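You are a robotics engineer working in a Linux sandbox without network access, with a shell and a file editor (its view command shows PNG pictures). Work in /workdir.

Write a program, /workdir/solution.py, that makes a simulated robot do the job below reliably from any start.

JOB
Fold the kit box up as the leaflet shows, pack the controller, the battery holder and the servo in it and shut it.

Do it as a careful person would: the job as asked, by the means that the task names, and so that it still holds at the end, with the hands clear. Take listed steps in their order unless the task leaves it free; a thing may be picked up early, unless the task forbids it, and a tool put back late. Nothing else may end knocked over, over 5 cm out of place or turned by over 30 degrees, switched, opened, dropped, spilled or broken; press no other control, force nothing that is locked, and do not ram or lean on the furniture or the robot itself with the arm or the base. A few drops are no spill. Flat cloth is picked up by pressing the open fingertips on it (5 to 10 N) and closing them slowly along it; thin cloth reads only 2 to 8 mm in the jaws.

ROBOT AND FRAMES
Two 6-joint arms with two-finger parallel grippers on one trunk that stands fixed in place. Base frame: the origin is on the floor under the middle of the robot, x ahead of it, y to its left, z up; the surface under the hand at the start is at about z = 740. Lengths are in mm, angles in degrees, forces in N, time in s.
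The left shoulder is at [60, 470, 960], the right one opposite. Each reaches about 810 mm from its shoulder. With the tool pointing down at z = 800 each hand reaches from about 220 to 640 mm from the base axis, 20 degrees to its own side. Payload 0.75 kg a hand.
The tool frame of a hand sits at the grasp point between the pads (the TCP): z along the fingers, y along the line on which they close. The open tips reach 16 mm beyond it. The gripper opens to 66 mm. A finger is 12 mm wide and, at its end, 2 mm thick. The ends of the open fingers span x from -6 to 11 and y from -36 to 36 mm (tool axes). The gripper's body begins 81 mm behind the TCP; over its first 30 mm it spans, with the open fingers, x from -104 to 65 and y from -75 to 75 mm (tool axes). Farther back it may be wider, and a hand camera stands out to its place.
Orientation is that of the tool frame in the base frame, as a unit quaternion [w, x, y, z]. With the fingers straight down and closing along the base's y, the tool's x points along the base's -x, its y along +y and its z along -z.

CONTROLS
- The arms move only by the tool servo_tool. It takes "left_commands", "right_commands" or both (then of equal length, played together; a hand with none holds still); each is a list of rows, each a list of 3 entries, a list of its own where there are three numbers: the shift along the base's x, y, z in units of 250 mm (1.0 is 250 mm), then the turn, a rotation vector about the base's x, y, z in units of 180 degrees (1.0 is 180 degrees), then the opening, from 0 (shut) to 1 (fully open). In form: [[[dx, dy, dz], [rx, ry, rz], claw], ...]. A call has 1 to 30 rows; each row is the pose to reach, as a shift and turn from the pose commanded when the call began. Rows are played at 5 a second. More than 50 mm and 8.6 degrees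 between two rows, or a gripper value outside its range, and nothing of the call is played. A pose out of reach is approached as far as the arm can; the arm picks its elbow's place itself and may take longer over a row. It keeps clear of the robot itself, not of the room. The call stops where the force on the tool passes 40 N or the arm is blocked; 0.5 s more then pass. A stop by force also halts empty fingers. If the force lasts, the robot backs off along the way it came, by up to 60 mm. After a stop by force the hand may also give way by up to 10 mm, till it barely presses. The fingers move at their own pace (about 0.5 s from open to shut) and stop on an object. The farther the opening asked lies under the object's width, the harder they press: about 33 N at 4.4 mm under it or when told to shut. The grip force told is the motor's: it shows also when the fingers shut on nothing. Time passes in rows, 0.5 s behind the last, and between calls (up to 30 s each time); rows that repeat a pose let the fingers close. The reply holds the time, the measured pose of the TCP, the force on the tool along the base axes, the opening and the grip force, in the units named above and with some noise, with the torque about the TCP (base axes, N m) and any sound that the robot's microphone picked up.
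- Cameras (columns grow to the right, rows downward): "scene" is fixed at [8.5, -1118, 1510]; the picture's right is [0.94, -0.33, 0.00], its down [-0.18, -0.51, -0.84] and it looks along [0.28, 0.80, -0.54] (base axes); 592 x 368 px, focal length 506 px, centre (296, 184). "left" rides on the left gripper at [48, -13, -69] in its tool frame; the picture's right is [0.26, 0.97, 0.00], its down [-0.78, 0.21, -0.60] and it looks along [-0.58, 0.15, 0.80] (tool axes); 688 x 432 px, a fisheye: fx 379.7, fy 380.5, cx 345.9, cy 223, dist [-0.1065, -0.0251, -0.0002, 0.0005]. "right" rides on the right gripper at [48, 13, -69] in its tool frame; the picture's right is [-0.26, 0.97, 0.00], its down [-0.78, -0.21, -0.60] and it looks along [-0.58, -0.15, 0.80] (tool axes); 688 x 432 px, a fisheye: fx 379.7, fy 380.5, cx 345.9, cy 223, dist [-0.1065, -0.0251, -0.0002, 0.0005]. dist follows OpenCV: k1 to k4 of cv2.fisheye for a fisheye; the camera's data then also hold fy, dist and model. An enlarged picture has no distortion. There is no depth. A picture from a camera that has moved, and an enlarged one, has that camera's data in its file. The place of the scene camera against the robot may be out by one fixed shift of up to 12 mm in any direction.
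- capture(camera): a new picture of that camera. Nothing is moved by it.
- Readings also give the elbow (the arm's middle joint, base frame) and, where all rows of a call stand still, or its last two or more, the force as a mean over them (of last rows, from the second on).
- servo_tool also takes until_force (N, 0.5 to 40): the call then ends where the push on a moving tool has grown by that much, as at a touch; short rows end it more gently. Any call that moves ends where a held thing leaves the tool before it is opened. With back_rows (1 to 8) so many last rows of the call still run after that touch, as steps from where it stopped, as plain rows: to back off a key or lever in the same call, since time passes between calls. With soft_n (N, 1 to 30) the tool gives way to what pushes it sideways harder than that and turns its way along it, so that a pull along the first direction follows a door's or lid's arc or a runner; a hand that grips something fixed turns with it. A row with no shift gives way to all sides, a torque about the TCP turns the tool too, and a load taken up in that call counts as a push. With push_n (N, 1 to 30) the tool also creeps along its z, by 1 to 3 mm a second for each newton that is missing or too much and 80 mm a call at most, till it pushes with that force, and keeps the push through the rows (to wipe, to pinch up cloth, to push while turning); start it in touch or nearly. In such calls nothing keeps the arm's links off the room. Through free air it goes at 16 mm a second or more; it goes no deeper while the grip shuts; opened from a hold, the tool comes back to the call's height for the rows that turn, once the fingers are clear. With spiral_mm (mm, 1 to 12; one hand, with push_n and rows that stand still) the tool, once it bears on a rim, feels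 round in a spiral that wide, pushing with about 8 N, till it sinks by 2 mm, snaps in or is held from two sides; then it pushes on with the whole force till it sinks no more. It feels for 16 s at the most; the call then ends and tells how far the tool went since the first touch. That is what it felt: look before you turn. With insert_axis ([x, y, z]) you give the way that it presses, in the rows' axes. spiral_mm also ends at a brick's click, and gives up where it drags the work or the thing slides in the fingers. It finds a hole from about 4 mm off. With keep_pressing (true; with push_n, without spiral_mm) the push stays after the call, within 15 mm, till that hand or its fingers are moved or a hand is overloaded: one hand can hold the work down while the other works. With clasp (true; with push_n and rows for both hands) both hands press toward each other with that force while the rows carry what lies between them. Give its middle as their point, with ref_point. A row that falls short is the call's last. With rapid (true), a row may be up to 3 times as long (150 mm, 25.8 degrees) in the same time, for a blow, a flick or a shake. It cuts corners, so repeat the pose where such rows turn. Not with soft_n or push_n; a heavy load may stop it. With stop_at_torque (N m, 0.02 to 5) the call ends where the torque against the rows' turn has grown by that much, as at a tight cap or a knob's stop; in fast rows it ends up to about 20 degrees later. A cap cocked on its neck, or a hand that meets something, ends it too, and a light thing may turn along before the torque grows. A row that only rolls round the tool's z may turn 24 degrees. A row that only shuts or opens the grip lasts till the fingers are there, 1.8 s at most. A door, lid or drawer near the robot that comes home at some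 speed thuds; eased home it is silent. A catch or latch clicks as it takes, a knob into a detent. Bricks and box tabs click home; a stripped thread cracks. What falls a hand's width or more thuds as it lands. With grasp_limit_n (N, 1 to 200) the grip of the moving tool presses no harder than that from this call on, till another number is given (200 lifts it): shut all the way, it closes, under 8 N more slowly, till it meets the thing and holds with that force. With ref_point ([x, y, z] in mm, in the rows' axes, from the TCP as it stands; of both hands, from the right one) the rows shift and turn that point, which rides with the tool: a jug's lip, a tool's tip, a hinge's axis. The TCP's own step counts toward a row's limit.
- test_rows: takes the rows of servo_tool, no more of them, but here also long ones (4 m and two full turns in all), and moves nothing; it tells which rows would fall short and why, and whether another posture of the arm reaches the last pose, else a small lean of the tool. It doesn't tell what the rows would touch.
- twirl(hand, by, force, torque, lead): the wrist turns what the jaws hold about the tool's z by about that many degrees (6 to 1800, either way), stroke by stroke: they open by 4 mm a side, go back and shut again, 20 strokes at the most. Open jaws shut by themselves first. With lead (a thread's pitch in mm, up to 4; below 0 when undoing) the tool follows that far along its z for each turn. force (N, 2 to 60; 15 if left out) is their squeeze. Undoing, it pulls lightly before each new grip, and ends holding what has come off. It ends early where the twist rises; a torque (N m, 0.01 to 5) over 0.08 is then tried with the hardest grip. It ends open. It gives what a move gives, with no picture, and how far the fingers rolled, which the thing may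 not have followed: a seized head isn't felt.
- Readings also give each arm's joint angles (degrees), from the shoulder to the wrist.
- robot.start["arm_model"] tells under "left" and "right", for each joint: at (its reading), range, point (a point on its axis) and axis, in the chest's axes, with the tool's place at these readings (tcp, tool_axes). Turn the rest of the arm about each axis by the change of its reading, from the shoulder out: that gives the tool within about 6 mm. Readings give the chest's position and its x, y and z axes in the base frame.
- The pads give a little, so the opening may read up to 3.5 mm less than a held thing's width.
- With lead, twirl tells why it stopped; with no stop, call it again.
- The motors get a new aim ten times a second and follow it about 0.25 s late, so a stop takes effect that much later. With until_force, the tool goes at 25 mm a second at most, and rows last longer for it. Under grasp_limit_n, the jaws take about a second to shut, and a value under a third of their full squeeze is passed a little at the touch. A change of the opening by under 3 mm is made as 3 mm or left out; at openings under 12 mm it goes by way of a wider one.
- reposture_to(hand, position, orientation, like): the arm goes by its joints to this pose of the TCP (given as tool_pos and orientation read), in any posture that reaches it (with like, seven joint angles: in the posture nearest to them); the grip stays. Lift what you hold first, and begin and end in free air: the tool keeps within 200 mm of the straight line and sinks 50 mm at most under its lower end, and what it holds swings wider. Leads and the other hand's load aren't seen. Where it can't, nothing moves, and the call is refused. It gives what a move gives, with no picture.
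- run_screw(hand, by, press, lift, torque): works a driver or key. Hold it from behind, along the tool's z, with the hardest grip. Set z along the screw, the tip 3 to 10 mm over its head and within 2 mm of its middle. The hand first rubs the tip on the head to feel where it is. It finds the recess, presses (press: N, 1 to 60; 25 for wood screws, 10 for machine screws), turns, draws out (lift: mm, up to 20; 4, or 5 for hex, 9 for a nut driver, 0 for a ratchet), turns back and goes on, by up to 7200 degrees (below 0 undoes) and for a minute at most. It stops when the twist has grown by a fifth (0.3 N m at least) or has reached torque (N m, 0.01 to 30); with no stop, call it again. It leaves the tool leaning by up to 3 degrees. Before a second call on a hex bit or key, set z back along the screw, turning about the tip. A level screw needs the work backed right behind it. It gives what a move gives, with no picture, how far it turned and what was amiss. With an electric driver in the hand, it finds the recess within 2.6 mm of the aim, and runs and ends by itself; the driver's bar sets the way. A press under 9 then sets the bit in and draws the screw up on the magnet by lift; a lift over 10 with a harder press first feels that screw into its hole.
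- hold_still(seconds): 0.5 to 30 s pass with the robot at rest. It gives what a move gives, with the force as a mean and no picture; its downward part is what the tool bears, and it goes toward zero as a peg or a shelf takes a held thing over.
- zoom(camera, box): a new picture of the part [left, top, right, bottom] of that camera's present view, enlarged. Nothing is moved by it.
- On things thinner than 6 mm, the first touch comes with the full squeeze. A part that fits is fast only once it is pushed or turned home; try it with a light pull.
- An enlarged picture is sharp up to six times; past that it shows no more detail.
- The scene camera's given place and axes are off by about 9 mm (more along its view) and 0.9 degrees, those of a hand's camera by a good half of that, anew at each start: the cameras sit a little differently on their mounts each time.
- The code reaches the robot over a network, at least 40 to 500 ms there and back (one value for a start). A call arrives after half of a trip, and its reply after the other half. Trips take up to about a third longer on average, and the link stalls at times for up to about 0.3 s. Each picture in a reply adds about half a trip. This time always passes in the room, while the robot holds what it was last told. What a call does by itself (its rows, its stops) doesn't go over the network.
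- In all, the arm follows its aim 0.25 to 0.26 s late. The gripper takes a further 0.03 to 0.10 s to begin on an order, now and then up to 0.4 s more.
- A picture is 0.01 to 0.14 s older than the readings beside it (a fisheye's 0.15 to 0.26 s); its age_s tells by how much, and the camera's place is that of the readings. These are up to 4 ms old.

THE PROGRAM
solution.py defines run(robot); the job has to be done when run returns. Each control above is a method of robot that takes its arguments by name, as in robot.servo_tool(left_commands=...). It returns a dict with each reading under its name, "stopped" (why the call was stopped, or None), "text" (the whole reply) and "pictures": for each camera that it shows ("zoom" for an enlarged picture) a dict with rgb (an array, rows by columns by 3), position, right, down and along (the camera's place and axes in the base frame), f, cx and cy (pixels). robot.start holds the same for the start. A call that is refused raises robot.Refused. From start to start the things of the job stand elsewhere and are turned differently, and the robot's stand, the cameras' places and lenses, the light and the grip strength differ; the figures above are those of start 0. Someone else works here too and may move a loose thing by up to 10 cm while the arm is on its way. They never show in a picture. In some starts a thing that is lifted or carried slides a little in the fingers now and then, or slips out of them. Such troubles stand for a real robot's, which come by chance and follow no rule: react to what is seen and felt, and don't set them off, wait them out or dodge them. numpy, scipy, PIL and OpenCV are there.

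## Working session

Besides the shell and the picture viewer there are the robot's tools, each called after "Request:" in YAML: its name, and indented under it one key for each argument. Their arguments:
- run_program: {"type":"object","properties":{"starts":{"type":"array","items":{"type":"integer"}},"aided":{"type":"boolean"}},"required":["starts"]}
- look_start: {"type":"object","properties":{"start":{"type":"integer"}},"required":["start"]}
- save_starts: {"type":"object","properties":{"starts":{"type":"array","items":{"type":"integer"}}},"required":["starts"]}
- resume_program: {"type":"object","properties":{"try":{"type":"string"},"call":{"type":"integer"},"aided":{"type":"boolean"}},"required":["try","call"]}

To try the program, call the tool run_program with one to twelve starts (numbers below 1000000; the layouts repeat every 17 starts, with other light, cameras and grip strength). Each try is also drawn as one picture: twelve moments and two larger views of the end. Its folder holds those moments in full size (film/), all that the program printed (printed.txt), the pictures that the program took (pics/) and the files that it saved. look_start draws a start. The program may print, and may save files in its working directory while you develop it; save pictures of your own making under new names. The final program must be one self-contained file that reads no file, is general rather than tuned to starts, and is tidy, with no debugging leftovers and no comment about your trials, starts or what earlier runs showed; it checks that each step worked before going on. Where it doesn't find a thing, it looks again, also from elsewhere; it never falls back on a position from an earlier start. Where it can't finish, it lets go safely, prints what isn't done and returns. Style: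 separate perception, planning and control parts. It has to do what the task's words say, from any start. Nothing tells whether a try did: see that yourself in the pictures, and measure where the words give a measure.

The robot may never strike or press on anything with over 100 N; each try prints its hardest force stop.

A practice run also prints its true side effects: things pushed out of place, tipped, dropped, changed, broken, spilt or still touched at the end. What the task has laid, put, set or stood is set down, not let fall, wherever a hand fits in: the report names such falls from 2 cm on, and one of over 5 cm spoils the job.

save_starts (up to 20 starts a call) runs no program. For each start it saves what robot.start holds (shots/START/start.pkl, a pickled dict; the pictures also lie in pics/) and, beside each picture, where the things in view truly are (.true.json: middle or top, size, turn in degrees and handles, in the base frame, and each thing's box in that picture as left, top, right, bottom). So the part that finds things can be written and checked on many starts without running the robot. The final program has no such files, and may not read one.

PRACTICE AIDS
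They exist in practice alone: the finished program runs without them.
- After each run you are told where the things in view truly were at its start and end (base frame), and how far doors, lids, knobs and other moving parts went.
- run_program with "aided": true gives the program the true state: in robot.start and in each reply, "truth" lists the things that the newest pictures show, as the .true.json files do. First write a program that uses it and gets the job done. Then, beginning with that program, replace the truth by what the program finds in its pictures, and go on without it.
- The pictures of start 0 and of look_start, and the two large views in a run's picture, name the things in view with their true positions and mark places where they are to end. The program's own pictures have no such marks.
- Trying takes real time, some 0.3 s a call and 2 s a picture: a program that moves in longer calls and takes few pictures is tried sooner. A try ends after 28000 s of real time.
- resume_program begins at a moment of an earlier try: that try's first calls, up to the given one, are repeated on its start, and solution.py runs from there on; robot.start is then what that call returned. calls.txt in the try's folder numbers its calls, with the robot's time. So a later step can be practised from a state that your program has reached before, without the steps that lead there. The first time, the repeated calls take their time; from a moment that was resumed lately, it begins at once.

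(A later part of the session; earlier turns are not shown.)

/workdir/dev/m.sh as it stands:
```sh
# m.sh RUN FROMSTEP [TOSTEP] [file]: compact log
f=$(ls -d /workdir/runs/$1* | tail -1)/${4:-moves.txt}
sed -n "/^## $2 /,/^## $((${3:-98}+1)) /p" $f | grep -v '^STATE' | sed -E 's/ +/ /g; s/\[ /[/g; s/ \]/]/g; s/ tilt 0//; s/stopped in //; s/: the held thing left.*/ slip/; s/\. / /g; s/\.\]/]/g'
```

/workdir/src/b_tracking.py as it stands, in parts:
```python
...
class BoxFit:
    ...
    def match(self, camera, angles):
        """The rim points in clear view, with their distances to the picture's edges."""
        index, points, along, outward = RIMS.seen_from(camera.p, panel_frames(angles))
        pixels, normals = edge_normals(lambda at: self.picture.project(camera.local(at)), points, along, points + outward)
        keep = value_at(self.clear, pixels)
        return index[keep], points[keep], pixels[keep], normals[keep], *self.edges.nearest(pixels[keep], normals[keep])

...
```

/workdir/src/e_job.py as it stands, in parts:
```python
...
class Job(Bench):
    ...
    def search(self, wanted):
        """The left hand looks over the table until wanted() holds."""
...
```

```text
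truly, at the start (base frame, mm): kit box middle [351.0, -104.0, 741.0], turned 157.0 degrees; controller middle [344.0, 179.0, 750.0], turned 138.0 degrees; kit box inside top [351.0, -106.0, 743.0], turned 157.0 degrees; battery holder middle [517.0, 268.0, 750.0], turned -95.0 degrees; servo middle [356.0, 290.0, 750.0], turned -73.0 degrees; kit box inner wall middle [419.0, 51.0, 741.0], turned to -0.0 degrees (shut 90.0, open 0.0); kit box right front ear middle [289.0, 45.0, 741.0], turned to -0.0 degrees (shut 90.0, open 0.0); kit box right side middle [244.0, -58.0, 741.0], turned to 0.0 degrees (shut 90.0, open 0.0); kit box wall top middle [407.0, 25.0, 741.0], turned to -0.0 degrees (shut 90.0, open 0.0); kit box front wall middle [396.0, -1.0, 741.0], turned to -0.0 degrees (shut 90.0, open 0.0); kit box right back ear middle [200.0, -160.0, 741.0], turned to 0.0 degrees (shut 90.0, open 0.0); kit box back wall middle [307.0, -207.0, 741.0], turned to -0.0 degrees (shut 90.0, open 0.0); kit box left side middle [459.0, -151.0, 741.0], turned to 0.0 degrees (shut 90.0, open 0.0); kit box left front ear middle [503.0, -47.0, 741.0], turned to -0.0 degrees (shut 90.0, open 0.0); kit box left back ear middle [414.0, -253.0, 741.0], turned to 0.0 degrees (shut 90.0, open 0.0); kit box right lid wing middle [165.0, -266.0, 741.0], turned to 0.0 degrees (shut 90.0, open 0.0)
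truly, at the end (base frame, mm): kit box wall top middle [391.0, 50.0, 793.0], turned to 85.6 degrees (shut 90.0, open 0.0); kit box lid flap middle [390.0, 42.0, 770.0], turned to 87.0 degrees (shut 90.0, open 0.0); kit box inner wall middle [390.0, 46.0, 768.0], turned to 93.5 degrees (shut 90.0, open 0.0); kit box front wall middle [391.0, 53.0, 767.0], turned to 89.5 degrees (shut 90.0, open 0.0); kit box lid middle [379.0, -40.0, 792.0], turned to 92.7 degrees (shut 90.0, open 0.0); kit box right lid wing middle [294.0, -26.0, 772.0], turned to 92.6 degrees (shut 90.0, open 0.0); kit box right side middle [289.0, -22.0, 767.0], turned to 89.4 degrees (shut 90.0, open 0.0); kit box left side middle [470.0, -44.0, 767.0], turned to 91.3 degrees (shut 90.0, open 0.0); kit box back wall middle [369.0, -120.0, 767.0], turned to 87.6 degrees (shut 90.0, open 0.0); leaflet middle [640.0, -38.0, 873.0], turned -81.0 degrees
truly, parts that move: kit box inner wall turns from 90 (shut) to 0 (open) degrees: -0 at the start, -0 to 101.9 on the way, 93.5 at the end; kit box right front ear turns from 90 (shut) to 0 (open) degrees: -0 at the start, -35.5 to 149.8 on the way, 89.6 at the end; kit box right side turns from 90 (shut) to 0 (open) degrees: 0 at the start, 0 to 148.5 on the way, 89.4 at the end; kit box wall top turns from 90 (shut) to 0 (open) degrees: -0 at the start, -0 to 97.6 on the way, 85.6 at the end; kit box front wall turns from 90 (shut) to 0 (open) degrees: -0 at the start, -0.1 to 90.5 on the way, 89.5 at the end; kit box right back ear turns from 90 (shut) to 0 (open) degrees: 0 at the start, -35.4 to 152.7 on the way, 88.8 at the end; kit box back wall turns from 90 (shut) to 0 (open) degrees: -0 at the start, -0.2 to 87.6 on the way, 87.6 at the end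; kit box left side turns from 90 (shut) to 0 (open) degrees: 0 at the start, -0.2 to 158.6 on the way, 91.3 at the end
Could not raise the other side: it has slipped out of the fingers.

start 416: the program ran to its end; ended at 462 s after 207 calls; force stops 1, the hardest at 40 N; side effects: none; picture: runs/106_start416/film.png
truly, at the start (base frame, mm): kit box middle [362.0, -173.0, 741.0], turned 147.0 degrees; controller middle [447.0, 92.0, 750.0], turned 21.0 degrees; kit box inside top [361.0, -174.0, 743.0], turned 147.0 degrees; battery holder middle [294.0, 80.0, 750.0], turned -84.0 degrees; servo middle [460.0, 180.0, 750.0], turned -112.0 degrees; kit box right side middle [263.0, -110.0, 741.0], turned to 0.0 degrees (shut 90.0, open 0.0); kit box right front ear middle [324.0, -15.0, 741.0], turned to -0.0 degrees (shut 90.0, open 0.0); kit box front wall middle [422.0, -78.0, 741.0], turned to -0.0 degrees (shut 90.0, open 0.0); kit box wall top middle [438.0, -54.0, 741.0], turned to -0.0 degrees (shut 90.0, open 0.0); kit box inner wall middle [453.0, -30.0, 741.0], turned to -0.0 degrees (shut 90.0, open 0.0); kit box right back ear middle [203.0, -204.0, 741.0], turned to 0.0 degrees (shut 90.0, open 0.0); kit box back wall middle [301.0, -267.0, 741.0], turned to -0.0 degrees (shut 90.0, open 0.0); kit box left side middle [460.0, -236.0, 741.0], turned to 0.0 degrees (shut 90.0, open 0.0); kit box left front ear middle [521.0, -141.0, 741.0], turned to -0.0 degrees (shut 90.0, open 0.0); kit box left back ear middle [400.0, -330.0, 741.0], turned to 0.0 degrees (shut 90.0, open 0.0); kit box right lid wing middle [152.0, -303.0, 741.0], turned to 0.0 degrees (shut 90.0, open 0.0)
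truly, at the end (base frame, mm): kit box wall top middle [389.0, 46.0, 793.0], turned to 88.7 degrees (shut 90.0, open 0.0); kit box lid flap middle [388.0, 38.0, 772.0], turned to 87.6 degrees (shut 90.0, open 0.0); kit box front wall middle [389.0, 49.0, 767.0], turned to 89.4 degrees (shut 90.0, open 0.0); kit box lid middle [375.0, -43.0, 793.0], turned to 92.1 degrees (shut 90.0, open 0.0); kit box right lid wing middle [290.0, -27.0, 773.0], turned to 92.6 degrees (shut 90.0, open 0.0); kit box right side middle [285.0, -22.0, 767.0], turned to 89.2 degrees (shut 90.0, open 0.0); kit box left lid wing middle [460.0, -53.0, 773.0], turned to 92.6 degrees (shut 90.0, open 0.0); kit box left side middle [466.0, -51.0, 767.0], turned to 91.4 degrees (shut 90.0, open 0.0); kit box back wall middle [362.0, -123.0, 767.0], turned to 87.7 degrees (shut 90.0, open 0.0); leaflet middle [647.0, -317.0, 873.0], turned -92.0 degrees
truly, parts that move: kit box right side turns from 90 (shut) to 0 (open) degrees: 0 at the start, -0.1 to 151.6 on the way, 89.2 at the end; kit box right front ear turns from 90 (shut) to 0 (open) degrees: -0 at the start, -47.3 to 149.7 on the way, 89.6 at the end; kit box front wall turns from 90 (shut) to 0 (open) degrees: -0 at the start, -0 to 90.5 on the way, 89.4 at the end; kit box wall top turns from 90 (shut) to 0 (open) degrees: -0 at the start, -0 to 98.6 on the way, 88.7 at the end; kit box inner wall turns from 90 (shut) to 0 (open) degrees: -0 at the start, -0 to 99.8 on the way, 90.5 at the end; kit box right back ear turns from 90 (shut) to 0 (open) degrees: 0 at the start, -47.3 to 154.9 on the way, 90 at the end; kit box back wall turns from 90 (shut) to 0 (open) degrees: -0 at the start, -0.7 to 87.7 on the way, 87.7 at the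 end; kit box left side turns from 90 (shut) to 0 (open) degrees: 0 at the start, -0.2 to 158.4 on the way, 91.4 at the end

start 417: the program ran to its end; ended at 465 s after 183 calls; force stops 0; side effects: none; picture: runs/106_start417/film.png
truly, at the start (base frame, mm): kit box middle [403.0, -67.0, 741.0], turned 149.0 degrees; controller middle [574.0, 138.0, 750.0], turned -57.0 degrees; kit box inside top [402.0, -69.0, 743.0], turned 149.0 degrees; battery holder middle [306.0, 254.0, 750.0], turned 123.0 degrees; servo middle [540.0, 282.0, 750.0], turned 123.0 degrees; kit box back wall middle [345.0, -164.0, 741.0], turned to -0.0 degrees (shut 90.0, open 0.0); kit box right back ear middle [245.0, -103.0, 741.0], turned to 0.0 degrees (shut 90.0, open 0.0); kit box right side middle [302.0, -7.0, 741.0], turned to 0.0 degrees (shut 90.0, open 0.0); kit box right front ear middle [360.0, 89.0, 741.0], turned to -0.0 degrees (shut 90.0, open 0.0); kit box lid middle [290.0, -255.0, 741.0], turned to -0.0 degrees (shut 90.0, open 0.0); kit box left back ear middle [446.0, -223.0, 741.0], turned to 0.0 degrees (shut 90.0, open 0.0); kit box left side middle [503.0, -127.0, 741.0], turned to 0.0 degrees (shut 90.0, open 0.0); kit box right lid wing middle [197.0, -204.0, 741.0], turned to 0.0 degrees (shut 90.0, open 0.0); kit box inner wall middle [490.0, 78.0, 741.0], turned to -0.0 degrees (shut 90.0, open 0.0); kit box front wall middle [460.0, 29.0, 741.0], turned to -0.0 degrees (shut 90.0, open 0.0); kit box wall top middle [475.0, 54.0, 741.0], turned to -0.0 degrees (shut 90.0, open 0.0)
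truly, at the end (base frame, mm): kit box wall top middle [397.0, 58.0, 793.0], turned to 88.8 degrees (shut 90.0, open 0.0); kit box lid flap middle [396.0, 50.0, 771.0], turned to 87.2 degrees (shut 90.0, open 0.0); kit box inner wall middle [397.0, 54.0, 768.0], turned to 90.4 degrees (shut 90.0, open 0.0); kit box front wall middle [398.0, 61.0, 767.0], turned to 89.4 degrees (shut 90.0, open 0.0); kit box lid middle [385.0, -32.0, 792.0], turned to 92.5 degrees (shut 90.0, open 0.0); kit box right lid wing middle [300.0, -17.0, 773.0], turned to 91.2 degrees (shut 90.0, open 0.0); kit box right side middle [295.0, -13.0, 767.0], turned to 89.4 degrees (shut 90.0, open 0.0); kit box left side middle [476.0, -37.0, 767.0], turned to 91.3 degrees (shut 90.0, open 0.0); kit box back wall middle [374.0, -112.0, 767.0], turned to 87.6 degrees (shut 90.0, open 0.0); leaflet middle [785.0, -214.0, 873.0], turned -90.0 degrees
truly, parts that move: kit box back wall turns from 90 (shut) to 0 (open) degrees: -0 at the start, -0.8 to 87.6 on the way, 87.6 at the end; kit box right back ear turns from 90 (shut) to 0 (open) degrees: 0 at the start, -38.9 to 153.5 on the way, 89.3 at the end; kit box right side turns from 90 (shut) to 0 (open) degrees: 0 at the start, 0 to 149.4 on the way, 89.4 at the end; kit box right front ear turns from 90 (shut) to 0 (open) degrees: -0 at the start, -38.9 to 146.4 on the way, 89.6 at the end; kit box lid turns from 90 (shut) to 0 (open) degrees: -0 at the start, -4.5 to 92.5 on the way, 92.5 at the end; kit box left back ear turns from 90 (shut) to 0 (open) degrees: 0 at the start, -65.6 to 157 on the way, 91.3 at the end; kit box left side turns from 90 (shut) to 0 (open) degrees: 0 at the start, -0.1 to 158.4 on the way, 91.3 at the end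; kit box right lid wing turns from 90 (shut) to 0 (open) degrees: 0 at the start, 0 to 124.7 on the way, 91.2 at the end

start 418: the program ran to its end; ended at 460 s after 194 calls; force stops 0; side effects: none; picture: runs/106_start418/film.png
truly, at the start (base frame, mm): kit box middle [354.0, 13.0, 741.0], turned 163.0 degrees; controller middle [519.0, 284.0, 750.0], turned -27.0 degrees; kit box inside top [353.0, 12.0, 743.0], turned 163.0 degrees; battery holder middle [499.0, 377.0, 750.0], turned 13.0 degrees; servo middle [282.0, 243.0, 750.0], turned -48.0 degrees; kit box right side middle [241.0, 47.0, 741.0], turned to 0.0 degrees (shut 90.0, open 0.0); kit box back wall middle [321.0, -94.0, 741.0], turned to -0.0 degrees (shut 90.0, open 0.0); kit box right back ear middle [209.0, -60.0, 741.0], turned to 0.0 degrees (shut 90.0, open 0.0); kit box front wall middle [386.0, 121.0, 741.0], turned to -0.0 degrees (shut 90.0, open 0.0); kit box right front ear middle [274.0, 155.0, 741.0], turned to -0.0 degrees (shut 90.0, open 0.0); kit box left side middle [466.0, -21.0, 741.0], turned to 0.0 degrees (shut 90.0, open 0.0); kit box left back ear middle [434.0, -128.0, 741.0], turned to 0.0 degrees (shut 90.0, open 0.0); kit box wall top middle [394.0, 148.0, 741.0], turned to -0.0 degrees (shut 90.0, open 0.0); kit box lid middle [291.0, -197.0, 741.0], turned to 0.0 degrees (shut 90.0, open 0.0); kit box right lid wing middle [187.0, -169.0, 741.0], turned to 0.0 degrees (shut 90.0, open 0.0); kit box inner wall middle [402.0, 176.0, 741.0], turned to -0.0 degrees (shut 90.0, open 0.0)
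truly, at the end (base frame, mm): kit box wall top middle [394.0, 57.0, 793.0], turned to 87.6 degrees (shut 90.0, open 0.0); kit box lid flap middle [393.0, 49.0, 772.0], turned to 87.5 degrees (shut 90.0, open 0.0); kit box inner wall middle [394.0, 53.0, 768.0], turned to 91.6 degrees (shut 90.0, open 0.0); kit box front wall middle [394.0, 61.0, 767.0], turned to 89.4 degrees (shut 90.0, open 0.0); kit box lid middle [383.0, -33.0, 793.0], turned to 92.1 degrees (shut 90.0, open 0.0); kit box right lid wing middle [298.0, -19.0, 773.0], turned to 92.6 degrees (shut 90.0, open 0.0); kit box right side middle [293.0, -15.0, 767.0], turned to 90.0 degrees (shut 90.0, open 0.0); kit box left side middle [474.0, -37.0, 767.0], turned to 91.4 degrees (shut 90.0, open 0.0); kit box back wall middle [373.0, -113.0, 767.0], turned to 87.5 degrees (shut 90.0, open 0.0); leaflet middle [666.0, -9.0, 873.0], turned -93.0 degrees
truly, parts that move: kit box right side turns from 90 (shut) to 0 (open) degrees: 0 at the start, -0.1 to 152.9 on the way, 90 at the end; kit box back wall turns from 90 (shut) to 0 (open) degrees: -0 at the start, -0.1 to 87.5 on the way, 87.5 at the end; kit box right back ear turns from 90 (shut) to 0 (open) degrees: 0 at the start, -52.2 to 154 on the way, 89.5 at the end; kit box front wall turns from 90 (shut) to 0 (open) degrees: -0 at the start, -0.1 to 90.5 on the way, 89.4 at the end; kit box right front ear turns from 90 (shut) to 0 (open) degrees: -0 at the start, -52.3 to 144.7 on the way, 89.6 at the end; kit box left side turns from 90 (shut) to 0 (open) degrees: 0 at the start, 0 to 159.2 on the way, 91.4 at the end; kit box left back ear turns from 90 (shut) to 0 (open) degrees: 0 at the start, -67.7 to 156 on the way, 90.5 at the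 end; kit box wall top turns from 90 (shut) to 0 (open) degrees: -0 at the start, -0 to 97.6 on the way, 87.6 at the end
Could not raise one side: it lies flat again.

start 419: the program ran to its end; ended at 488 s after 204 calls; force stops 0; side effects: none; picture: runs/106_start419/film.png
truly, at the start (base frame, mm): kit box middle [368.0, -283.0, 741.0], turned 158.0 degrees; controller middle [323.0, 151.0, 750.0], turned -121.0 degrees; kit box inside top [367.0, -285.0, 743.0], turned 158.0 degrees; battery holder middle [472.0, 67.0, 750.0], turned 7.0 degrees; servo middle [306.0, -27.0, 750.0], turned -60.0 degrees; kit box back wall middle [325.0, -387.0, 741.0], turned to -0.0 degrees (shut 90.0, open 0.0); kit box right side middle [259.0, -239.0, 741.0], turned to 0.0 degrees (shut 90.0, open 0.0); kit box left side middle [476.0, -328.0, 741.0], turned to 0.0 degrees (shut 90.0, open 0.0); kit box front wall middle [410.0, -179.0, 741.0], turned to -0.0 degrees (shut 90.0, open 0.0); kit box right back ear middle [217.0, -343.0, 741.0], turned to 0.0 degrees (shut 90.0, open 0.0); kit box left back ear middle [434.0, -431.0, 741.0], turned to 0.0 degrees (shut 90.0, open 0.0); kit box wall top middle [421.0, -153.0, 741.0], turned to -0.0 degrees (shut 90.0, open 0.0); kit box right front ear middle [302.0, -135.0, 741.0], turned to -0.0 degrees (shut 90.0, open 0.0); kit box left front ear middle [519.0, -223.0, 741.0], turned to -0.0 degrees (shut 90.0, open 0.0); kit box inner wall middle [432.0, -126.0, 741.0], turned to -0.0 degrees (shut 90.0, open 0.0); kit box lid middle [285.0, -486.0, 741.0], turned to 0.0 degrees (shut 90.0, open 0.0)
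truly, at the end (base frame, mm): kit box wall top middle [391.0, 59.0, 793.0], turned to 87.5 degrees (shut 90.0, open 0.0); kit box lid flap middle [390.0, 51.0, 772.0], turned to 87.5 degrees (shut 90.0, open 0.0); kit box inner wall middle [391.0, 55.0, 768.0], turned to 91.7 degrees (shut 90.0, open 0.0); kit box front wall middle [392.0, 62.0, 767.0], turned to 89.4 degrees (shut 90.0, open 0.0); kit box lid middle [379.0, -31.0, 793.0], turned to 92.2 degrees (shut 90.0, open 0.0); kit box right lid wing middle [294.0, -16.0, 773.0], turned to 92.5 degrees (shut 90.0, open 0.0); kit box right side middle [289.0, -12.0, 767.0], turned to 89.3 degrees (shut 90.0, open 0.0); kit box left side middle [470.0, -36.0, 767.0], turned to 91.3 degrees (shut 90.0, open 0.0); kit box back wall middle [368.0, -111.0, 767.0], turned to 87.5 degrees (shut 90.0, open 0.0); leaflet middle [676.0, -214.0, 873.0], turned -74.0 degrees
truly, parts that move: kit box back wall turns from 90 (shut) to 0 (open) degrees: -0 at the start, -0.8 to 87.5 on the way, 87.5 at the end; kit box right side turns from 90 (shut) to 0 (open) degrees: 0 at the start, -0.1 to 150.3 on the way, 89.3 at the end; kit box left side turns from 90 (shut) to 0 (open) degrees: 0 at the start, 0 to 158.1 on the way, 91.3 at the end; kit box front wall turns from 90 (shut) to 0 (open) degrees: -0 at the start, -0.1 to 90.4 on the way, 89.4 at the end; kit box right back ear turns from 90 (shut) to 0 (open) degrees: 0 at the start, -42.6 to 155.3 on the way, 90.3 at the end; kit box left back ear turns from 90 (shut) to 0 (open) degrees: 0 at the start, -66.4 to 154.3 on the way, 89.5 at the end; kit box wall top turns from 90 (shut) to 0 (open) degrees: -0 at the start, -0 to 98 on the way, 87.5 at the end;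 kit box right front ear turns from 90 (shut) to 0 (open) degrees: -0 at the start, -42.7 to 147.5 on the way, 89.6 at the end

start 420: the program ran to its end; ended at 482 s after 215 calls; force stops 0; side effects: none; picture: runs/106_start420/film.png
truly, at the start (base frame, mm): kit box middle [299.0, -87.0, 741.0], turned 175.0 degrees; controller middle [420.0, 188.0, 750.0], turned -179.0 degrees; kit box inside top [299.0, -88.0, 743.0], turned 175.0 degrees; battery holder middle [296.0, 191.0, 750.0], turned 136.0 degrees; servo middle [334.0, 306.0, 750.0], turned 135.0 degrees; kit box front wall middle [310.0, 25.0, 741.0], turned to -0.0 degrees (shut 90.0, open 0.0); kit box wall top middle [312.0, 54.0, 741.0], turned to -0.0 degrees (shut 90.0, open 0.0); kit box left front ear middle [426.0, 15.0, 741.0], turned to -0.0 degrees (shut 90.0, open 0.0); kit box inner wall middle [315.0, 82.0, 741.0], turned to -0.0 degrees (shut 90.0, open 0.0); kit box left side middle [416.0, -97.0, 741.0], turned to 0.0 degrees (shut 90.0, open 0.0); kit box right front ear middle [193.0, 36.0, 741.0], turned to -0.0 degrees (shut 90.0, open 0.0); kit box right side middle [183.0, -76.0, 741.0], turned to 0.0 degrees (shut 90.0, open 0.0); kit box back wall middle [289.0, -198.0, 741.0], turned to -0.0 degrees (shut 90.0, open 0.0); kit box left back ear middle [406.0, -209.0, 741.0], turned to 0.0 degrees (shut 90.0, open 0.0); kit box right back ear middle [173.0, -187.0, 741.0], turned to 0.0 degrees (shut 90.0, open 0.0); leaflet middle [665.0, -189.0, 873.0], turned -103.0 degrees
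truly, at the end (base frame, mm): kit box wall top middle [387.0, 53.0, 793.0], turned to 82.9 degrees (shut 90.0, open 0.0); kit box lid flap middle [386.0, 45.0, 774.0], turned to 88.0 degrees (shut 90.0, open 0.0); kit box inner wall middle [387.0, 49.0, 768.0], turned to 96.2 degrees (shut 90.0, open 0.0); kit box front wall middle [388.0, 56.0, 767.0], turned to 89.5 degrees (shut 90.0, open 0.0); kit box lid middle [376.0, -37.0, 794.0], turned to 91.6 degrees (shut 90.0, open 0.0); kit box right lid wing middle [291.0, -23.0, 774.0], turned to 92.6 degrees (shut 90.0, open 0.0); kit box right side middle [286.0, -19.0, 767.0], turned to 89.3 degrees (shut 90.0, open 0.0); kit box left side middle [467.0, -41.0, 767.0], turned to 91.3 degrees (shut 90.0, open 0.0); kit box back wall middle [366.0, -117.0, 767.0], turned to 87.5 degrees (shut 90.0, open 0.0); leaflet middle [665.0, -189.0, 873.0], turned -103.0 degrees
truly, parts that move: kit box front wall turns from 90 (shut) to 0 (open) degrees: -0 at the start, -0 to 90.4 on the way, 89.5 at the end; kit box wall top turns from 90 (shut) to 0 (open) degrees: -0 at the start, -0 to 97.7 on the way, 82.9 at the end; kit box left front ear turns from 90 (shut) to 0 (open) degrees: -0 at the start, -70.3 to 149.6 on the way, 89.6 at the end; kit box inner wall turns from 90 (shut) to 0 (open) degrees: -0 at the start, -0 to 105.2 on the way, 96.2 at the end; kit box left side turns from 90 (shut) to 0 (open) degrees: 0 at the start, 0 to 158.4 on the way, 91.3 at the end; kit box right front ear turns from 90 (shut) to 0 (open) degrees: -0 at the start, -38.6 to 148.7 on the way, 89.6 at the end; kit box right side turns from 90 (shut) to 0 (open) degrees: 0 at the start, 0 to 149.3 on the way, 89.3 at the end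; kit box back wall turns from 90 (shut) to 0 (open) degrees: -0 at the start, -0 to 87.5 on the way, 87.5 at the end
Could not raise one side: it lies flat again.
Could not raise one side: it lies flat again.

start 421: the program ran to its end; ended at 555 s after 213 calls; force stops 1, the hardest at 40 N; side effects: none; picture: runs/106_start421/film.png
truly, at the start (base frame, mm): kit box middle [450.0, -150.0, 741.0], turned -172.0 degrees; controller middle [568.0, 126.0, 750.0], turned -56.0 degrees; kit box inside top [450.0, -152.0, 743.0], turned -172.0 degrees; battery holder middle [332.0, 142.0, 750.0], turned 161.0 degrees; servo middle [419.0, 123.0, 750.0], turned 102.0 degrees; kit box right side middle [334.0, -167.0, 741.0], turned to 0.0 degrees (shut 90.0, open 0.0); kit box right front ear middle [318.0, -55.0, 741.0], turned to -0.0 degrees (shut 90.0, open 0.0); kit box inner wall middle [425.0, 18.0, 741.0], turned to -0.0 degrees (shut 90.0, open 0.0); kit box wall top middle [429.0, -10.0, 741.0], turned to -0.0 degrees (shut 90.0, open 0.0); kit box front wall middle [434.0, -39.0, 741.0], turned to -0.0 degrees (shut 90.0, open 0.0); kit box right back ear middle [350.0, -277.0, 741.0], turned to 0.0 degrees (shut 90.0, open 0.0); kit box back wall middle [466.0, -261.0, 741.0], turned to -0.0 degrees (shut 90.0, open 0.0); kit box left side middle [566.0, -133.0, 741.0], turned to 0.0 degrees (shut 90.0, open 0.0); kit box left front ear middle [549.0, -22.0, 741.0], turned to -0.0 degrees (shut 90.0, open 0.0); kit box right lid wing middle [376.0, -385.0, 741.0], turned to 0.0 degrees (shut 90.0, open 0.0); kit box left back ear middle [581.0, -244.0, 741.0], turned to 0.0 degrees (shut 90.0, open 0.0)
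truly, at the end (base frame, mm): kit box wall top middle [390.0, 53.0, 792.0], turned to 91.0 degrees (shut 90.0, open 0.0); kit box lid flap middle [389.0, 44.0, 775.0], turned to 88.3 degrees (shut 90.0, open 0.0); kit box inner wall middle [390.0, 49.0, 767.0], turned to 88.2 degrees (shut 90.0, open 0.0); kit box front wall middle [391.0, 56.0, 767.0], turned to 89.4 degrees (shut 90.0, open 0.0); kit box lid middle [379.0, -37.0, 794.0], turned to 91.1 degrees (shut 90.0, open 0.0); kit box right lid wing middle [294.0, -23.0, 775.0], turned to 92.5 degrees (shut 90.0, open 0.0); kit box right side middle [289.0, -19.0, 767.0], turned to 89.9 degrees (shut 90.0, open 0.0); kit box left side middle [470.0, -41.0, 767.0], turned to 91.4 degrees (shut 90.0, open 0.0); kit box back wall middle [369.0, -117.0, 767.0], turned to 87.5 degrees (shut 90.0, open 0.0); leaflet middle [759.0, -44.0, 873.0], turned -97.0 degrees
truly, parts that move: kit box right side turns from 90 (shut) to 0 (open) degrees: 0 at the start, 0 to 151.6 on the way, 89.9 at the end; kit box right front ear turns from 90 (shut) to 0 (open) degrees: -0 at the start, -47.7 to 150.2 on the way, 89.6 at the end; kit box inner wall turns from 90 (shut) to 0 (open) degrees: -0 at the start, -0 to 102 on the way, 88.2 at the end; kit box wall top turns from 90 (shut) to 0 (open) degrees: -0 at the start, -0 to 98.1 on the way, 91 at the end; kit box front wall turns from 90 (shut) to 0 (open) degrees: -0 at the start, -0.1 to 90.5 on the way, 89.4 at the end; kit box right back ear turns from 90 (shut) to 0 (open) degrees: 0 at the start, -47.6 to 152.7 on the way, 89.1 at the end; kit box back wall turns from 90 (shut) to 0 (open) degrees: -0 at the start, -0.6 to 87.5 on the way, 87.5 at the end;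 kit box left side turns from 90 (shut) to 0 (open) degrees: 0 at the start, 0 to 158.6 on the way, 91.4 at the end

start 422: the program ran to its end; ended at 481 s after 191 calls; force stops 0; side effects: none; picture: runs/106_start422/film.png
truly, at the start (base frame, mm): kit box middle [388.0, -5.0, 741.0], turned 162.0 degrees; controller middle [630.0, 164.0, 750.0], turned 20.0 degrees; kit box inside top [388.0, -7.0, 743.0], turned 162.0 degrees; battery holder middle [434.0, 233.0, 750.0], turned -120.0 degrees; servo middle [321.0, 323.0, 750.0], turned 115.0 degrees; kit box back wall middle [354.0, -112.0, 741.0], turned to -0.0 degrees (shut 90.0, open 0.0); kit box right back ear middle [243.0, -76.0, 741.0], turned to 0.0 degrees (shut 90.0, open 0.0); kit box right side middle [277.0, 31.0, 741.0], turned to 0.0 degrees (shut 90.0, open 0.0); kit box left back ear middle [466.0, -147.0, 741.0], turned to 0.0 degrees (shut 90.0, open 0.0); kit box left side middle [500.0, -41.0, 741.0], turned to 0.0 degrees (shut 90.0, open 0.0); kit box lid middle [321.0, -214.0, 741.0], turned to 0.0 degrees (shut 90.0, open 0.0); kit box front wall middle [422.0, 102.0, 741.0], turned to -0.0 degrees (shut 90.0, open 0.0); kit box right lid wing middle [219.0, -184.0, 741.0], turned to 0.0 degrees (shut 90.0, open 0.0); kit box right front ear middle [311.0, 138.0, 741.0], turned to -0.0 degrees (shut 90.0, open 0.0); kit box wall top middle [431.0, 130.0, 741.0], turned to -0.0 degrees (shut 90.0, open 0.0); kit box left lid wing middle [422.0, -249.0, 741.0], turned to 0.0 degrees (shut 90.0, open 0.0)
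truly, at the end (base frame, mm): kit box wall top middle [391.0, 54.0, 793.0], turned to 89.0 degrees (shut 90.0, open 0.0); kit box lid flap middle [390.0, 46.0, 770.0], turned to 86.9 degrees (shut 90.0, open 0.0); kit box inner wall middle [391.0, 50.0, 768.0], turned to 90.2 degrees (shut 90.0, open 0.0); kit box front wall middle [392.0, 57.0, 767.0], turned to 89.4 degrees (shut 90.0, open 0.0); kit box lid middle [379.0, -36.0, 792.0], turned to 92.9 degrees (shut 90.0, open 0.0); kit box right lid wing middle [294.0, -21.0, 772.0], turned to 92.4 degrees (shut 90.0, open 0.0); kit box right side middle [289.0, -16.0, 767.0], turned to 89.8 degrees (shut 90.0, open 0.0); kit box left side middle [470.0, -41.0, 767.0], turned to 91.2 degrees (shut 90.0, open 0.0); kit box back wall middle [368.0, -116.0, 767.0], turned to 87.6 degrees (shut 90.0, open 0.0); leaflet middle [700.0, -183.0, 873.0], turned -81.0 degrees
truly, parts that move: kit box back wall turns from 90 (shut) to 0 (open) degrees: -0 at the start, -0.6 to 87.6 on the way, 87.6 at the end; kit box right back ear turns from 90 (shut) to 0 (open) degrees: 0 at the start, -47.9 to 155.4 on the way, 90.5 at the end; kit box right side turns from 90 (shut) to 0 (open) degrees: 0 at the start, 0 to 151.8 on the way, 89.8 at the end; kit box left back ear turns from 90 (shut) to 0 (open) degrees: 0 at the start, -66.7 to 154.2 on the way, 89.7 at the end; kit box left side turns from 90 (shut) to 0 (open) degrees: 0 at the start, -0.2 to 158.6 on the way, 91.2 at the end; kit box lid turns from 90 (shut) to 0 (open) degrees: 0 at the start, -3.8 to 92.9 on the way, 92.9 at the end; kit box front wall turns from 90 (shut) to 0 (open) degrees: -0 at the start, -0 to 90.5 on the way, 89.4 at the end; kit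 box right lid wing turns from 90 (shut) to 0 (open) degrees: 0 at the start, 0 to 121 on the way, 92.4 at the end

start 423: the program ran to its end; ended at 827 s after 327 calls; force stops 0; side effects: none; picture: runs/106_start423/film.png
truly, at the start (base frame, mm): kit box middle [326.0, -215.0, 741.0], turned -152.0 degrees; controller middle [482.0, 69.0, 750.0], turned -122.0 degrees; kit box inside top [327.0, -217.0, 743.0], turned -152.0 degrees; battery holder middle [319.0, 242.0, 750.0], turned -173.0 degrees; servo middle [372.0, 62.0, 750.0], turned -17.0 degrees; kit box left front ear middle [376.0, -61.0, 741.0], turned to -0.0 degrees (shut 90.0, open 0.0); kit box inner wall middle [246.0, -66.0, 741.0], turned to -0.0 degrees (shut 90.0, open 0.0); kit box left side middle [429.0, -160.0, 741.0], turned to 0.0 degrees (shut 90.0, open 0.0); kit box wall top middle [259.0, -91.0, 741.0], turned to -0.0 degrees (shut 90.0, open 0.0); kit box back wall middle [379.0, -314.0, 741.0], turned to -0.0 degrees (shut 90.0, open 0.0); kit box front wall middle [273.0, -116.0, 741.0], turned to -0.0 degrees (shut 90.0, open 0.0); kit box left back ear middle [482.0, -259.0, 741.0], turned to 0.0 degrees (shut 90.0, open 0.0); kit box right side middle [223.0, -271.0, 741.0], turned to 0.0 degrees (shut 90.0, open 0.0); kit box right back ear middle [275.0, -369.0, 741.0], turned to 0.0 degrees (shut 90.0, open 0.0); kit box right front ear middle [170.0, -171.0, 741.0], turned to -0.0 degrees (shut 90.0, open 0.0); kit box lid middle [429.0, -409.0, 741.0], turned to 0.0 degrees (shut 90.0, open 0.0)
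truly, at the end (base frame, mm): kit box wall top middle [385.0, 54.0, 793.0], turned to 89.0 degrees (shut 90.0, open 0.0); kit box lid flap middle [384.0, 46.0, 767.0], turned to 86.1 degrees (shut 90.0, open 0.0); kit box inner wall middle [384.0, 51.0, 768.0], turned to 90.2 degrees (shut 90.0, open 0.0); kit box front wall middle [385.0, 58.0, 767.0], turned to 89.4 degrees (shut 90.0, open 0.0); kit box lid middle [375.0, -36.0, 791.0], turned to 93.7 degrees (shut 90.0, open 0.0); kit box right lid wing middle [289.0, -23.0, 771.0], turned to 92.5 degrees (shut 90.0, open 0.0); kit box right side middle [285.0, -18.0, 767.0], turned to 90.3 degrees (shut 90.0, open 0.0); kit box left lid wing middle [460.0, -42.0, 771.0], turned to 92.8 degrees (shut 90.0, open 0.0); kit box left side middle [466.0, -39.0, 767.0], turned to 91.4 degrees (shut 90.0, open 0.0); kit box back wall middle [366.0, -116.0, 767.0], turned to 87.7 degrees (shut 90.0, open 0.0); leaflet middle [685.0, -209.0, 873.0], turned -79.0 degrees
truly, parts that move: kit box left front ear turns from 90 (shut) to 0 (open) degrees: -0 at the start, -71.2 to 150.4 on the way, 89.6 at the end; kit box inner wall turns from 90 (shut) to 0 (open) degrees: -0 at the start, -0 to 100.3 on the way, 90.2 at the end; kit box left side turns from 90 (shut) to 0 (open) degrees: 0 at the start, 0 to 158.7 on the way, 91.4 at the end; kit box wall top turns from 90 (shut) to 0 (open) degrees: -0 at the start, -0 to 97.5 on the way, 89 at the end; kit box back wall turns from 90 (shut) to 0 (open) degrees: -0 at the start, -0.8 to 87.7 on the way, 87.7 at the end; kit box front wall turns from 90 (shut) to 0 (open) degrees: -0 at the start, -0.1 to 90.3 on the way, 89.4 at the end; kit box left back ear turns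 from 90 (shut) to 0 (open) degrees: 0 at the start, -67.4 to 157.9 on the way, 91.9 at the end; kit box right side turns from 90 (shut) to 0 (open) degrees: 0 at the start, -0.1 to 152.5 on the way, 90.3 at the end
Could not raise one side: it lies flat again.
Could not raise one side: the fingers get no hold of the ear.
Could not raise one side: the fingers get no hold of the ear.
Could not raise one side: the fingers get no hold of the ear.
Could not raise one side: the fingers get no hold of the ear.
Could not raise the other side: it lies flat again.
Could not pack the controller: the left hand has shut on 0 mm, not on 50 mm.
```

```bash
cd /workdir; rm -rf /tmp/src_106; cp -r src /tmp/src_106; sh dev/m.sh 106_start423 4 4 | grep -E "look r| r \[|!!" | grep -vE "w(6[0-9]|5[5-9])\.[0-9] [01]N" | cut -c1-110 | head -52; grep -n "^def slit_pinch" -A 14 src/d_planning.py | cut -d- -f2-
```

```text
[28] look r ok 155 0.82 [329.9 -213.2 27.3] T326,-215,28 
 29 t56 r [-119 -100 2] e [1.4 -0.9 1.5] F [2 -2 19] w44.2 12N
 30 t60 r [-18 83 4] e [-1.9 -1.4 -2.3] F [-10 -6 6] w44.2 10N
 !! 31 row 6 (right hand) slip
[33] look r ok 155 0.79 [399.8 -55.4 -4.7] T396,-59,-4 ns=2/0 nbe=0/0
[39] look r ok 222 0.85 [399.3 -57 -4.5] T396,-59,-4 nbe=-0/0
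[41] look r ok 150 0.81 [399 -56.5 -4.6] T396,-59,-4 
 42 t85 r [-116 -100 2] e [4.2 -0.9 2.5] F [1 -5 18] w47.6 14N
[45] look r ok 150 0.86 [399.5 -56.3 -4.8] T397,-59,-4 
 46 t103 r [-115 -101 3] e [5.3 -2 2.8] F [0 -5 21] w49.0 18N
[49] look r ok 153 0.81 [399.9 -56.2 -4.9] T397,-59,-4 
 50 t112 r [-128 -100 1] e [-7.9 -1.3 2.5] F [-8 -7 27] w45.1 11N
[53] look r ok 151 0.85 [399.2 -55.4 -4.6] T396,-58,-4 
 54 t120 r [-113 -99 3] e [6.6 0.1 2.7] F [4 3 13] w43.2 3N
[61] look r ok 221 0.85 [400.2 -56 -4.5] T397,-58,-4 
[63] look r ok 154 0.82 [400 -55.7 -4.6] T397,-58,-4 
 64 t140 r [-116 -99 2] e [4.4 -0.4 2.7] F [3 0 24] w48.3 17N
[67] look r ok 152 0.85 [399.8 -55.6 -4.6] T397,-58,-4 
 68 t163 r [-115 -100 2] e [5.1 -1 2.6] F [3 -1 22] w50.1 18N
[71] look r ok 149 0.81 [399.6 -55.7 -4.7] T396,-58,-4 
 72 t172 r [-129 -99 1] e [-9 0.1 2.8] F [-9 -3 29] w45.1 12N
[75] look r ok 150 0.85 [398 -53 -4.4] T395,-55,-4 
 76 t186 r [-116 -99 3] e [3.8 0.2 2.8] F [-3 -9 14] w42.1 3N
[83] look r ok 220 0.85 [400.2 -53.2 -4] T397,-55,-3 
[85] look r ok 149 0.82 [400.2 -53 -4] T397,-55,-3 
 86 t204 r [-115 -100 2] e [4.5 -0.5 3.2] F [-2 -12 23] w47.6 17N
[89] look r ok 146 0.85 [400.9 -52.7 -4.2] T398,-55,-3 
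 90 t222 r [-115 -99 3] e [4.9 -0.2 2.8] F [1 -2 16] w47.6 14N
[93] look r ok 152 0.81 [401.3 -52.7 -4.1] T398,-55,-3 
 94 t231 r [-127 -99 1] e [-7.5 -0.5 2.6] F [-10 -9 24] w45.1 12N
[97] look r ok 151 0.86 [403.2 -52.2 -4] T400,-54,-3 
 98 t240 r [-114 -97 3] e [6.2 1.8 2.8] F [-2 -11 12] w41.4 2N
[105] look r ok 221 0.85 [404.8 -50.7 -4.4] T402,-52,-4 
[107] look r ok 149 0.83 [404.8 -50.5 -4.4] T402,-52,-4 
 108 t259 r [-115 -99 2] e [5.5 -0.3 2.9] F [5 3 24] w49.9 19N
[111] look r ok 150 0.85 [404.6 -50.3 -4.4] T402,-52,-4 
 112 t277 r [-116 -100 3] e [4.4 -0.7 2.9] F [3 -4 18] w47.6 15N
[115] look r ok 149 0.81 [404.8 -50.4 -4.5] T402,-52,-4 
 116 t286 r [-119 -98 2] e [1.2 0.7 3.5] F [-2 -3 20] w42.8 4N
[119] look r ok 141 0.84 [405.1 -50.1 -4.5] T402,-52,-4 
 120 t295 r [-116 -99 3] e [4.1 -0.2 2.7] F [3 -1 16] w42.6 3N
[127] look r ok 221 0.86 [406.1 -50.3 -4.5] T403,-52,-4 
[129] look r ok 147 0.82 [406.1 -50.1 -4.5] T403,-52,-4 
 130 t314 r [-115 -100 2] e [5 -0.5 3.2] F [1 -3 22] w49.9 19N
[133] look r ok 145 0.83 [405.6 -49.9 -4.6] T403,-52,-4 
 134 t328 r [-117 -100 1] e [3.3 -1.1 1.2] F [-1 -8 11] w44.6 12N
[136] look r ok 143 0.85 [405.8 -49.9 -5.1] T403,-51,-4 ns=19/19 nbe=-0/-1
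[139] look r ok 121 0.89 [405.6 -50.4 -5.1] T403,-52,-4 
[143] look r ok 128 0.97 [406.2 -51.2 -5.1] T404,-52,-4 ns=90/90 nfe=-22?/-25 nbe=-22?/-25
113:def slit_pinch(s, yaw, roll, lean, force=4.5):
    """One fingertip slides over the back wall into the slit beside the back ear while the other
    closes in on the ear's outer edge."""
    down = tip((s * 89, SLIT_V, 0), attitude(yaw, s * roll, lean), 62, SLOW, -s * ALONG_U, -force * UP)
    return [lifted(down, 10), lifted(down, 2, SLOW), down] + [
        down._replace(opening=opening, push=down.push * (1 + (62 - opening) / 36))
        for opening in (58.5, 55, 51.5, 51.5, 48, 48, 48, 44.5, 44.5, 44.5, 44.5, 41, 41, 41)]


def pinched_side(s, yaw, lean, angle, push=0.0, opening=41):
    """The hand that pinches the back ear, with the side at an angle."""
    return tip((s * SLIT_U, SLIT_V, angle / 22), attitude(yaw, -s * angle, lean), max(opening, EAR_WIDTH), 1.5 * BRISK,
               -s * ALONG_U, -push * UP)._replace(opening=opening)
```

```bash
cd /workdir && cat > dev/pinch.py <<'E'
import glob,re,sys
for d in sorted(sum([glob.glob(f'/workdir/runs/{p}*') for p in sys.argv[1:]],[])):
    T=open(d+'/moves.txt').read(); T=T.split('## 6 ')[0]; out=[]
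    for l in T.split('\n'):
        l=re.sub(r' +',' ',l).replace('[ ','[').replace(' ]',']')
        g=re.match(r' \d+ t\d+ r \[(-?\d+) (-\d+) (-?\d)\] e \[(\S+) \S+ (\S+)\] F \[\S+ \S+ (\S+)\] w([\d.]+)',l)
        if g and 100<abs(int(g[1]))<140 and -110<int(g[2])<-90: out.append(f"{'nf'[int(g[1])>0]}{g[7]}({float(g[4]):+.0f})")
        g=re.search(r'look r ok.* [nf]s=(\d+)/(\d+) [nf]be',l)
        if g and int(g[2])<40: out.append('>'+g[2])
    print(d.split('start')[-1],' '.join(out))
E
python3 dev/pinch.py 096 097 101 106; grep "STATE 4" runs/106_start423/log.txt
```

```text
211 f44.4(-4) >19 n43.4(+2) n61.6(-2) n39.5(+0) n61.9(-1) n44.4(+1) >20
212 f44.4(-2) >19 n44.4(+3) >19
213 f44.3(-3) f44.3(-3) >20 n44.3(+3) >20
214 f44.5(-5) >7 n48.3(+4) n62.2(-3) n47.7(+4) n61.5(-1) n47.7(+3) n61.7(+1) n42.4(+7) n62.4(-2) n48.3(+4) n62.4(-3) n44.7(+2) >19 f44.1(-2) >23
215 f44.4(-4) >19 n44.0(+0) n62.2(-0) n44.0(+4) >17
216 f44.7(+0) f62.2(-0) f44.7(-4) >14 n44.5(+3) >0 n44.5(+3) >19
217 n43.7(+3) n52.1(+0) n44.0(+3) >0 n44.6(+4) >19 f40.0(+1) f62.0(+6) f44.6(-3) >20
223 f42.8(-2) f61.8(+2) f44.5(-4) >14 n44.5(+3) >20
300 f44.2(-4) f44.0(-4) >0 f44.2(-2) >17 n44.4(+2) >20
302 n44.8(+2) >2 n44.3(+4) >21 f44.3(-1) >19
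303 f44.5(-1) >19 n44.5(+1) >20
304 n44.5(+1) >19 f44.5(-0) >19
306 n44.4(+1) >0 n44.1(+3) >21 f44.7(+4) >19
308 f44.3(-3) >19 n48.6(+4) n61.8(-3) n44.5(+2) >20
310 n44.6(+2) >19 f44.6(+6) >19
317 f44.7(-3) >19 n44.7(+2) >20
400 f44.4(-3) >16 n44.4(+2) >19
401 f41.8(-2) f61.8(+1) f44.4(-3) >19 n44.4(+2) >20
402 f45.0(+0) f61.8(-1) f44.4(-3) n51.6(+0) n61.8(-2) n44.7(+4) >0 n44.4(+2) >20
403 f44.1(-4) >0 n44.5(+3) >20 f44.3(+1) >19
404 n44.2(+3) >21 f44.6(+3) >19
405 f44.5(-2) >18 n44.1(+3) n44.1(-1) >0 n44.5(-4) >20
406 n43.5(+0) n54.2(+0) n44.4(+2) >19 f44.4(+1) >19
407 f44.1(-3) f44.4(-3) f42.9(+0) f61.5(-2) f44.4(-4) >19 n44.4(+2) >20
408 n44.0(+4) >21 f44.4(+0) >19
409 f42.6(-2) f61.7(-1) f44.6(-4) >19 n44.6(+2) >20
410 f44.4(-2) >18 n44.0(+4) >1 n44.2(+3) >20
411 f44.5(-4) >17 n44.5(+3) >19
412 n44.3(+3) >16 f44.6(+1) >19
413 f44.4(-3) >16 n49.0(+4) n62.0(-3) n44.5(+2) >19
414 f44.5(-2) >14 n44.5(+2) >20
415 f44.4(-4) >19 n44.0(+2) n44.0(+2) >21
416 f44.8(+0) f61.8(-2) f44.5(-4) >15 n44.5(+3) n44.5(-0) >19
417 f44.4(-3) >19 n44.4(+2) >20
418 f44.1(-3) >0 n44.5(+3) >20 f44.5(+3) >19
419 f43.9(-4) f61.9(-3) f44.5(-4) >19 n44.5(+3) >19
420 f44.2(-2) >0 n44.2(+4) >0 n44.5(+4) >19 f44.5(+0) >20
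421 n44.5(+2) >19 f42.3(+0) f61.9(-1) f44.5(-3) >17
422 f44.6(-2) >16 n50.2(+4) n62.0(-2) n44.6(+2) >15
423 n44.2(+1) >0 n47.6(+4) n61.6(-2) n49.0(+5) n61.9(-1) n45.1(-8) n62.1(-2) n43.2(+7) n62.3(-1) n48.3(+4) n62.3(-4) n50.1(+5) n62.1(-0) n45.1(-9) n62.1(-3) n42.1(+4) n61.9(-2) n47.6(+4) n61.6(-2) n47.6(+5) n61.6(-2) n45.1(-8) n62.1(-1) n41.4(+6) n62.3(+1) n49.9(+6) n62.1(-2) n47.6(+4) n61.6(-3) n42.8(+1) n61.9(-2) n42.6(+4) n62.6(-3) n49.9(+5) n61.9(-2) n44.6(+3) >19 f44.4(+1) f44.6(-0) >1 f47.4(-2) f62.3(-0) f41.9(+2) f44.6(+2) >16
STATE 4 call 26 t 46.2
```

```bash
cd /workdir && wc -l src/*.py && diff -rq src /tmp/src_106; ls runs | tail -15
```

```text
   311 src/a_model.py
   171 src/b_perception.py
   136 src/b_things.py
   269 src/b_tracking.py
   173 src/c_control.py
   386 src/d_planning.py
   657 src/e_job.py
  2103 total
103_start409
104_start409
105_start409
106_start412
106_start413
106_start414
106_start415
106_start416
106_start417
106_start418
106_start419
106_start420
106_start421
106_start422
106_start423
```

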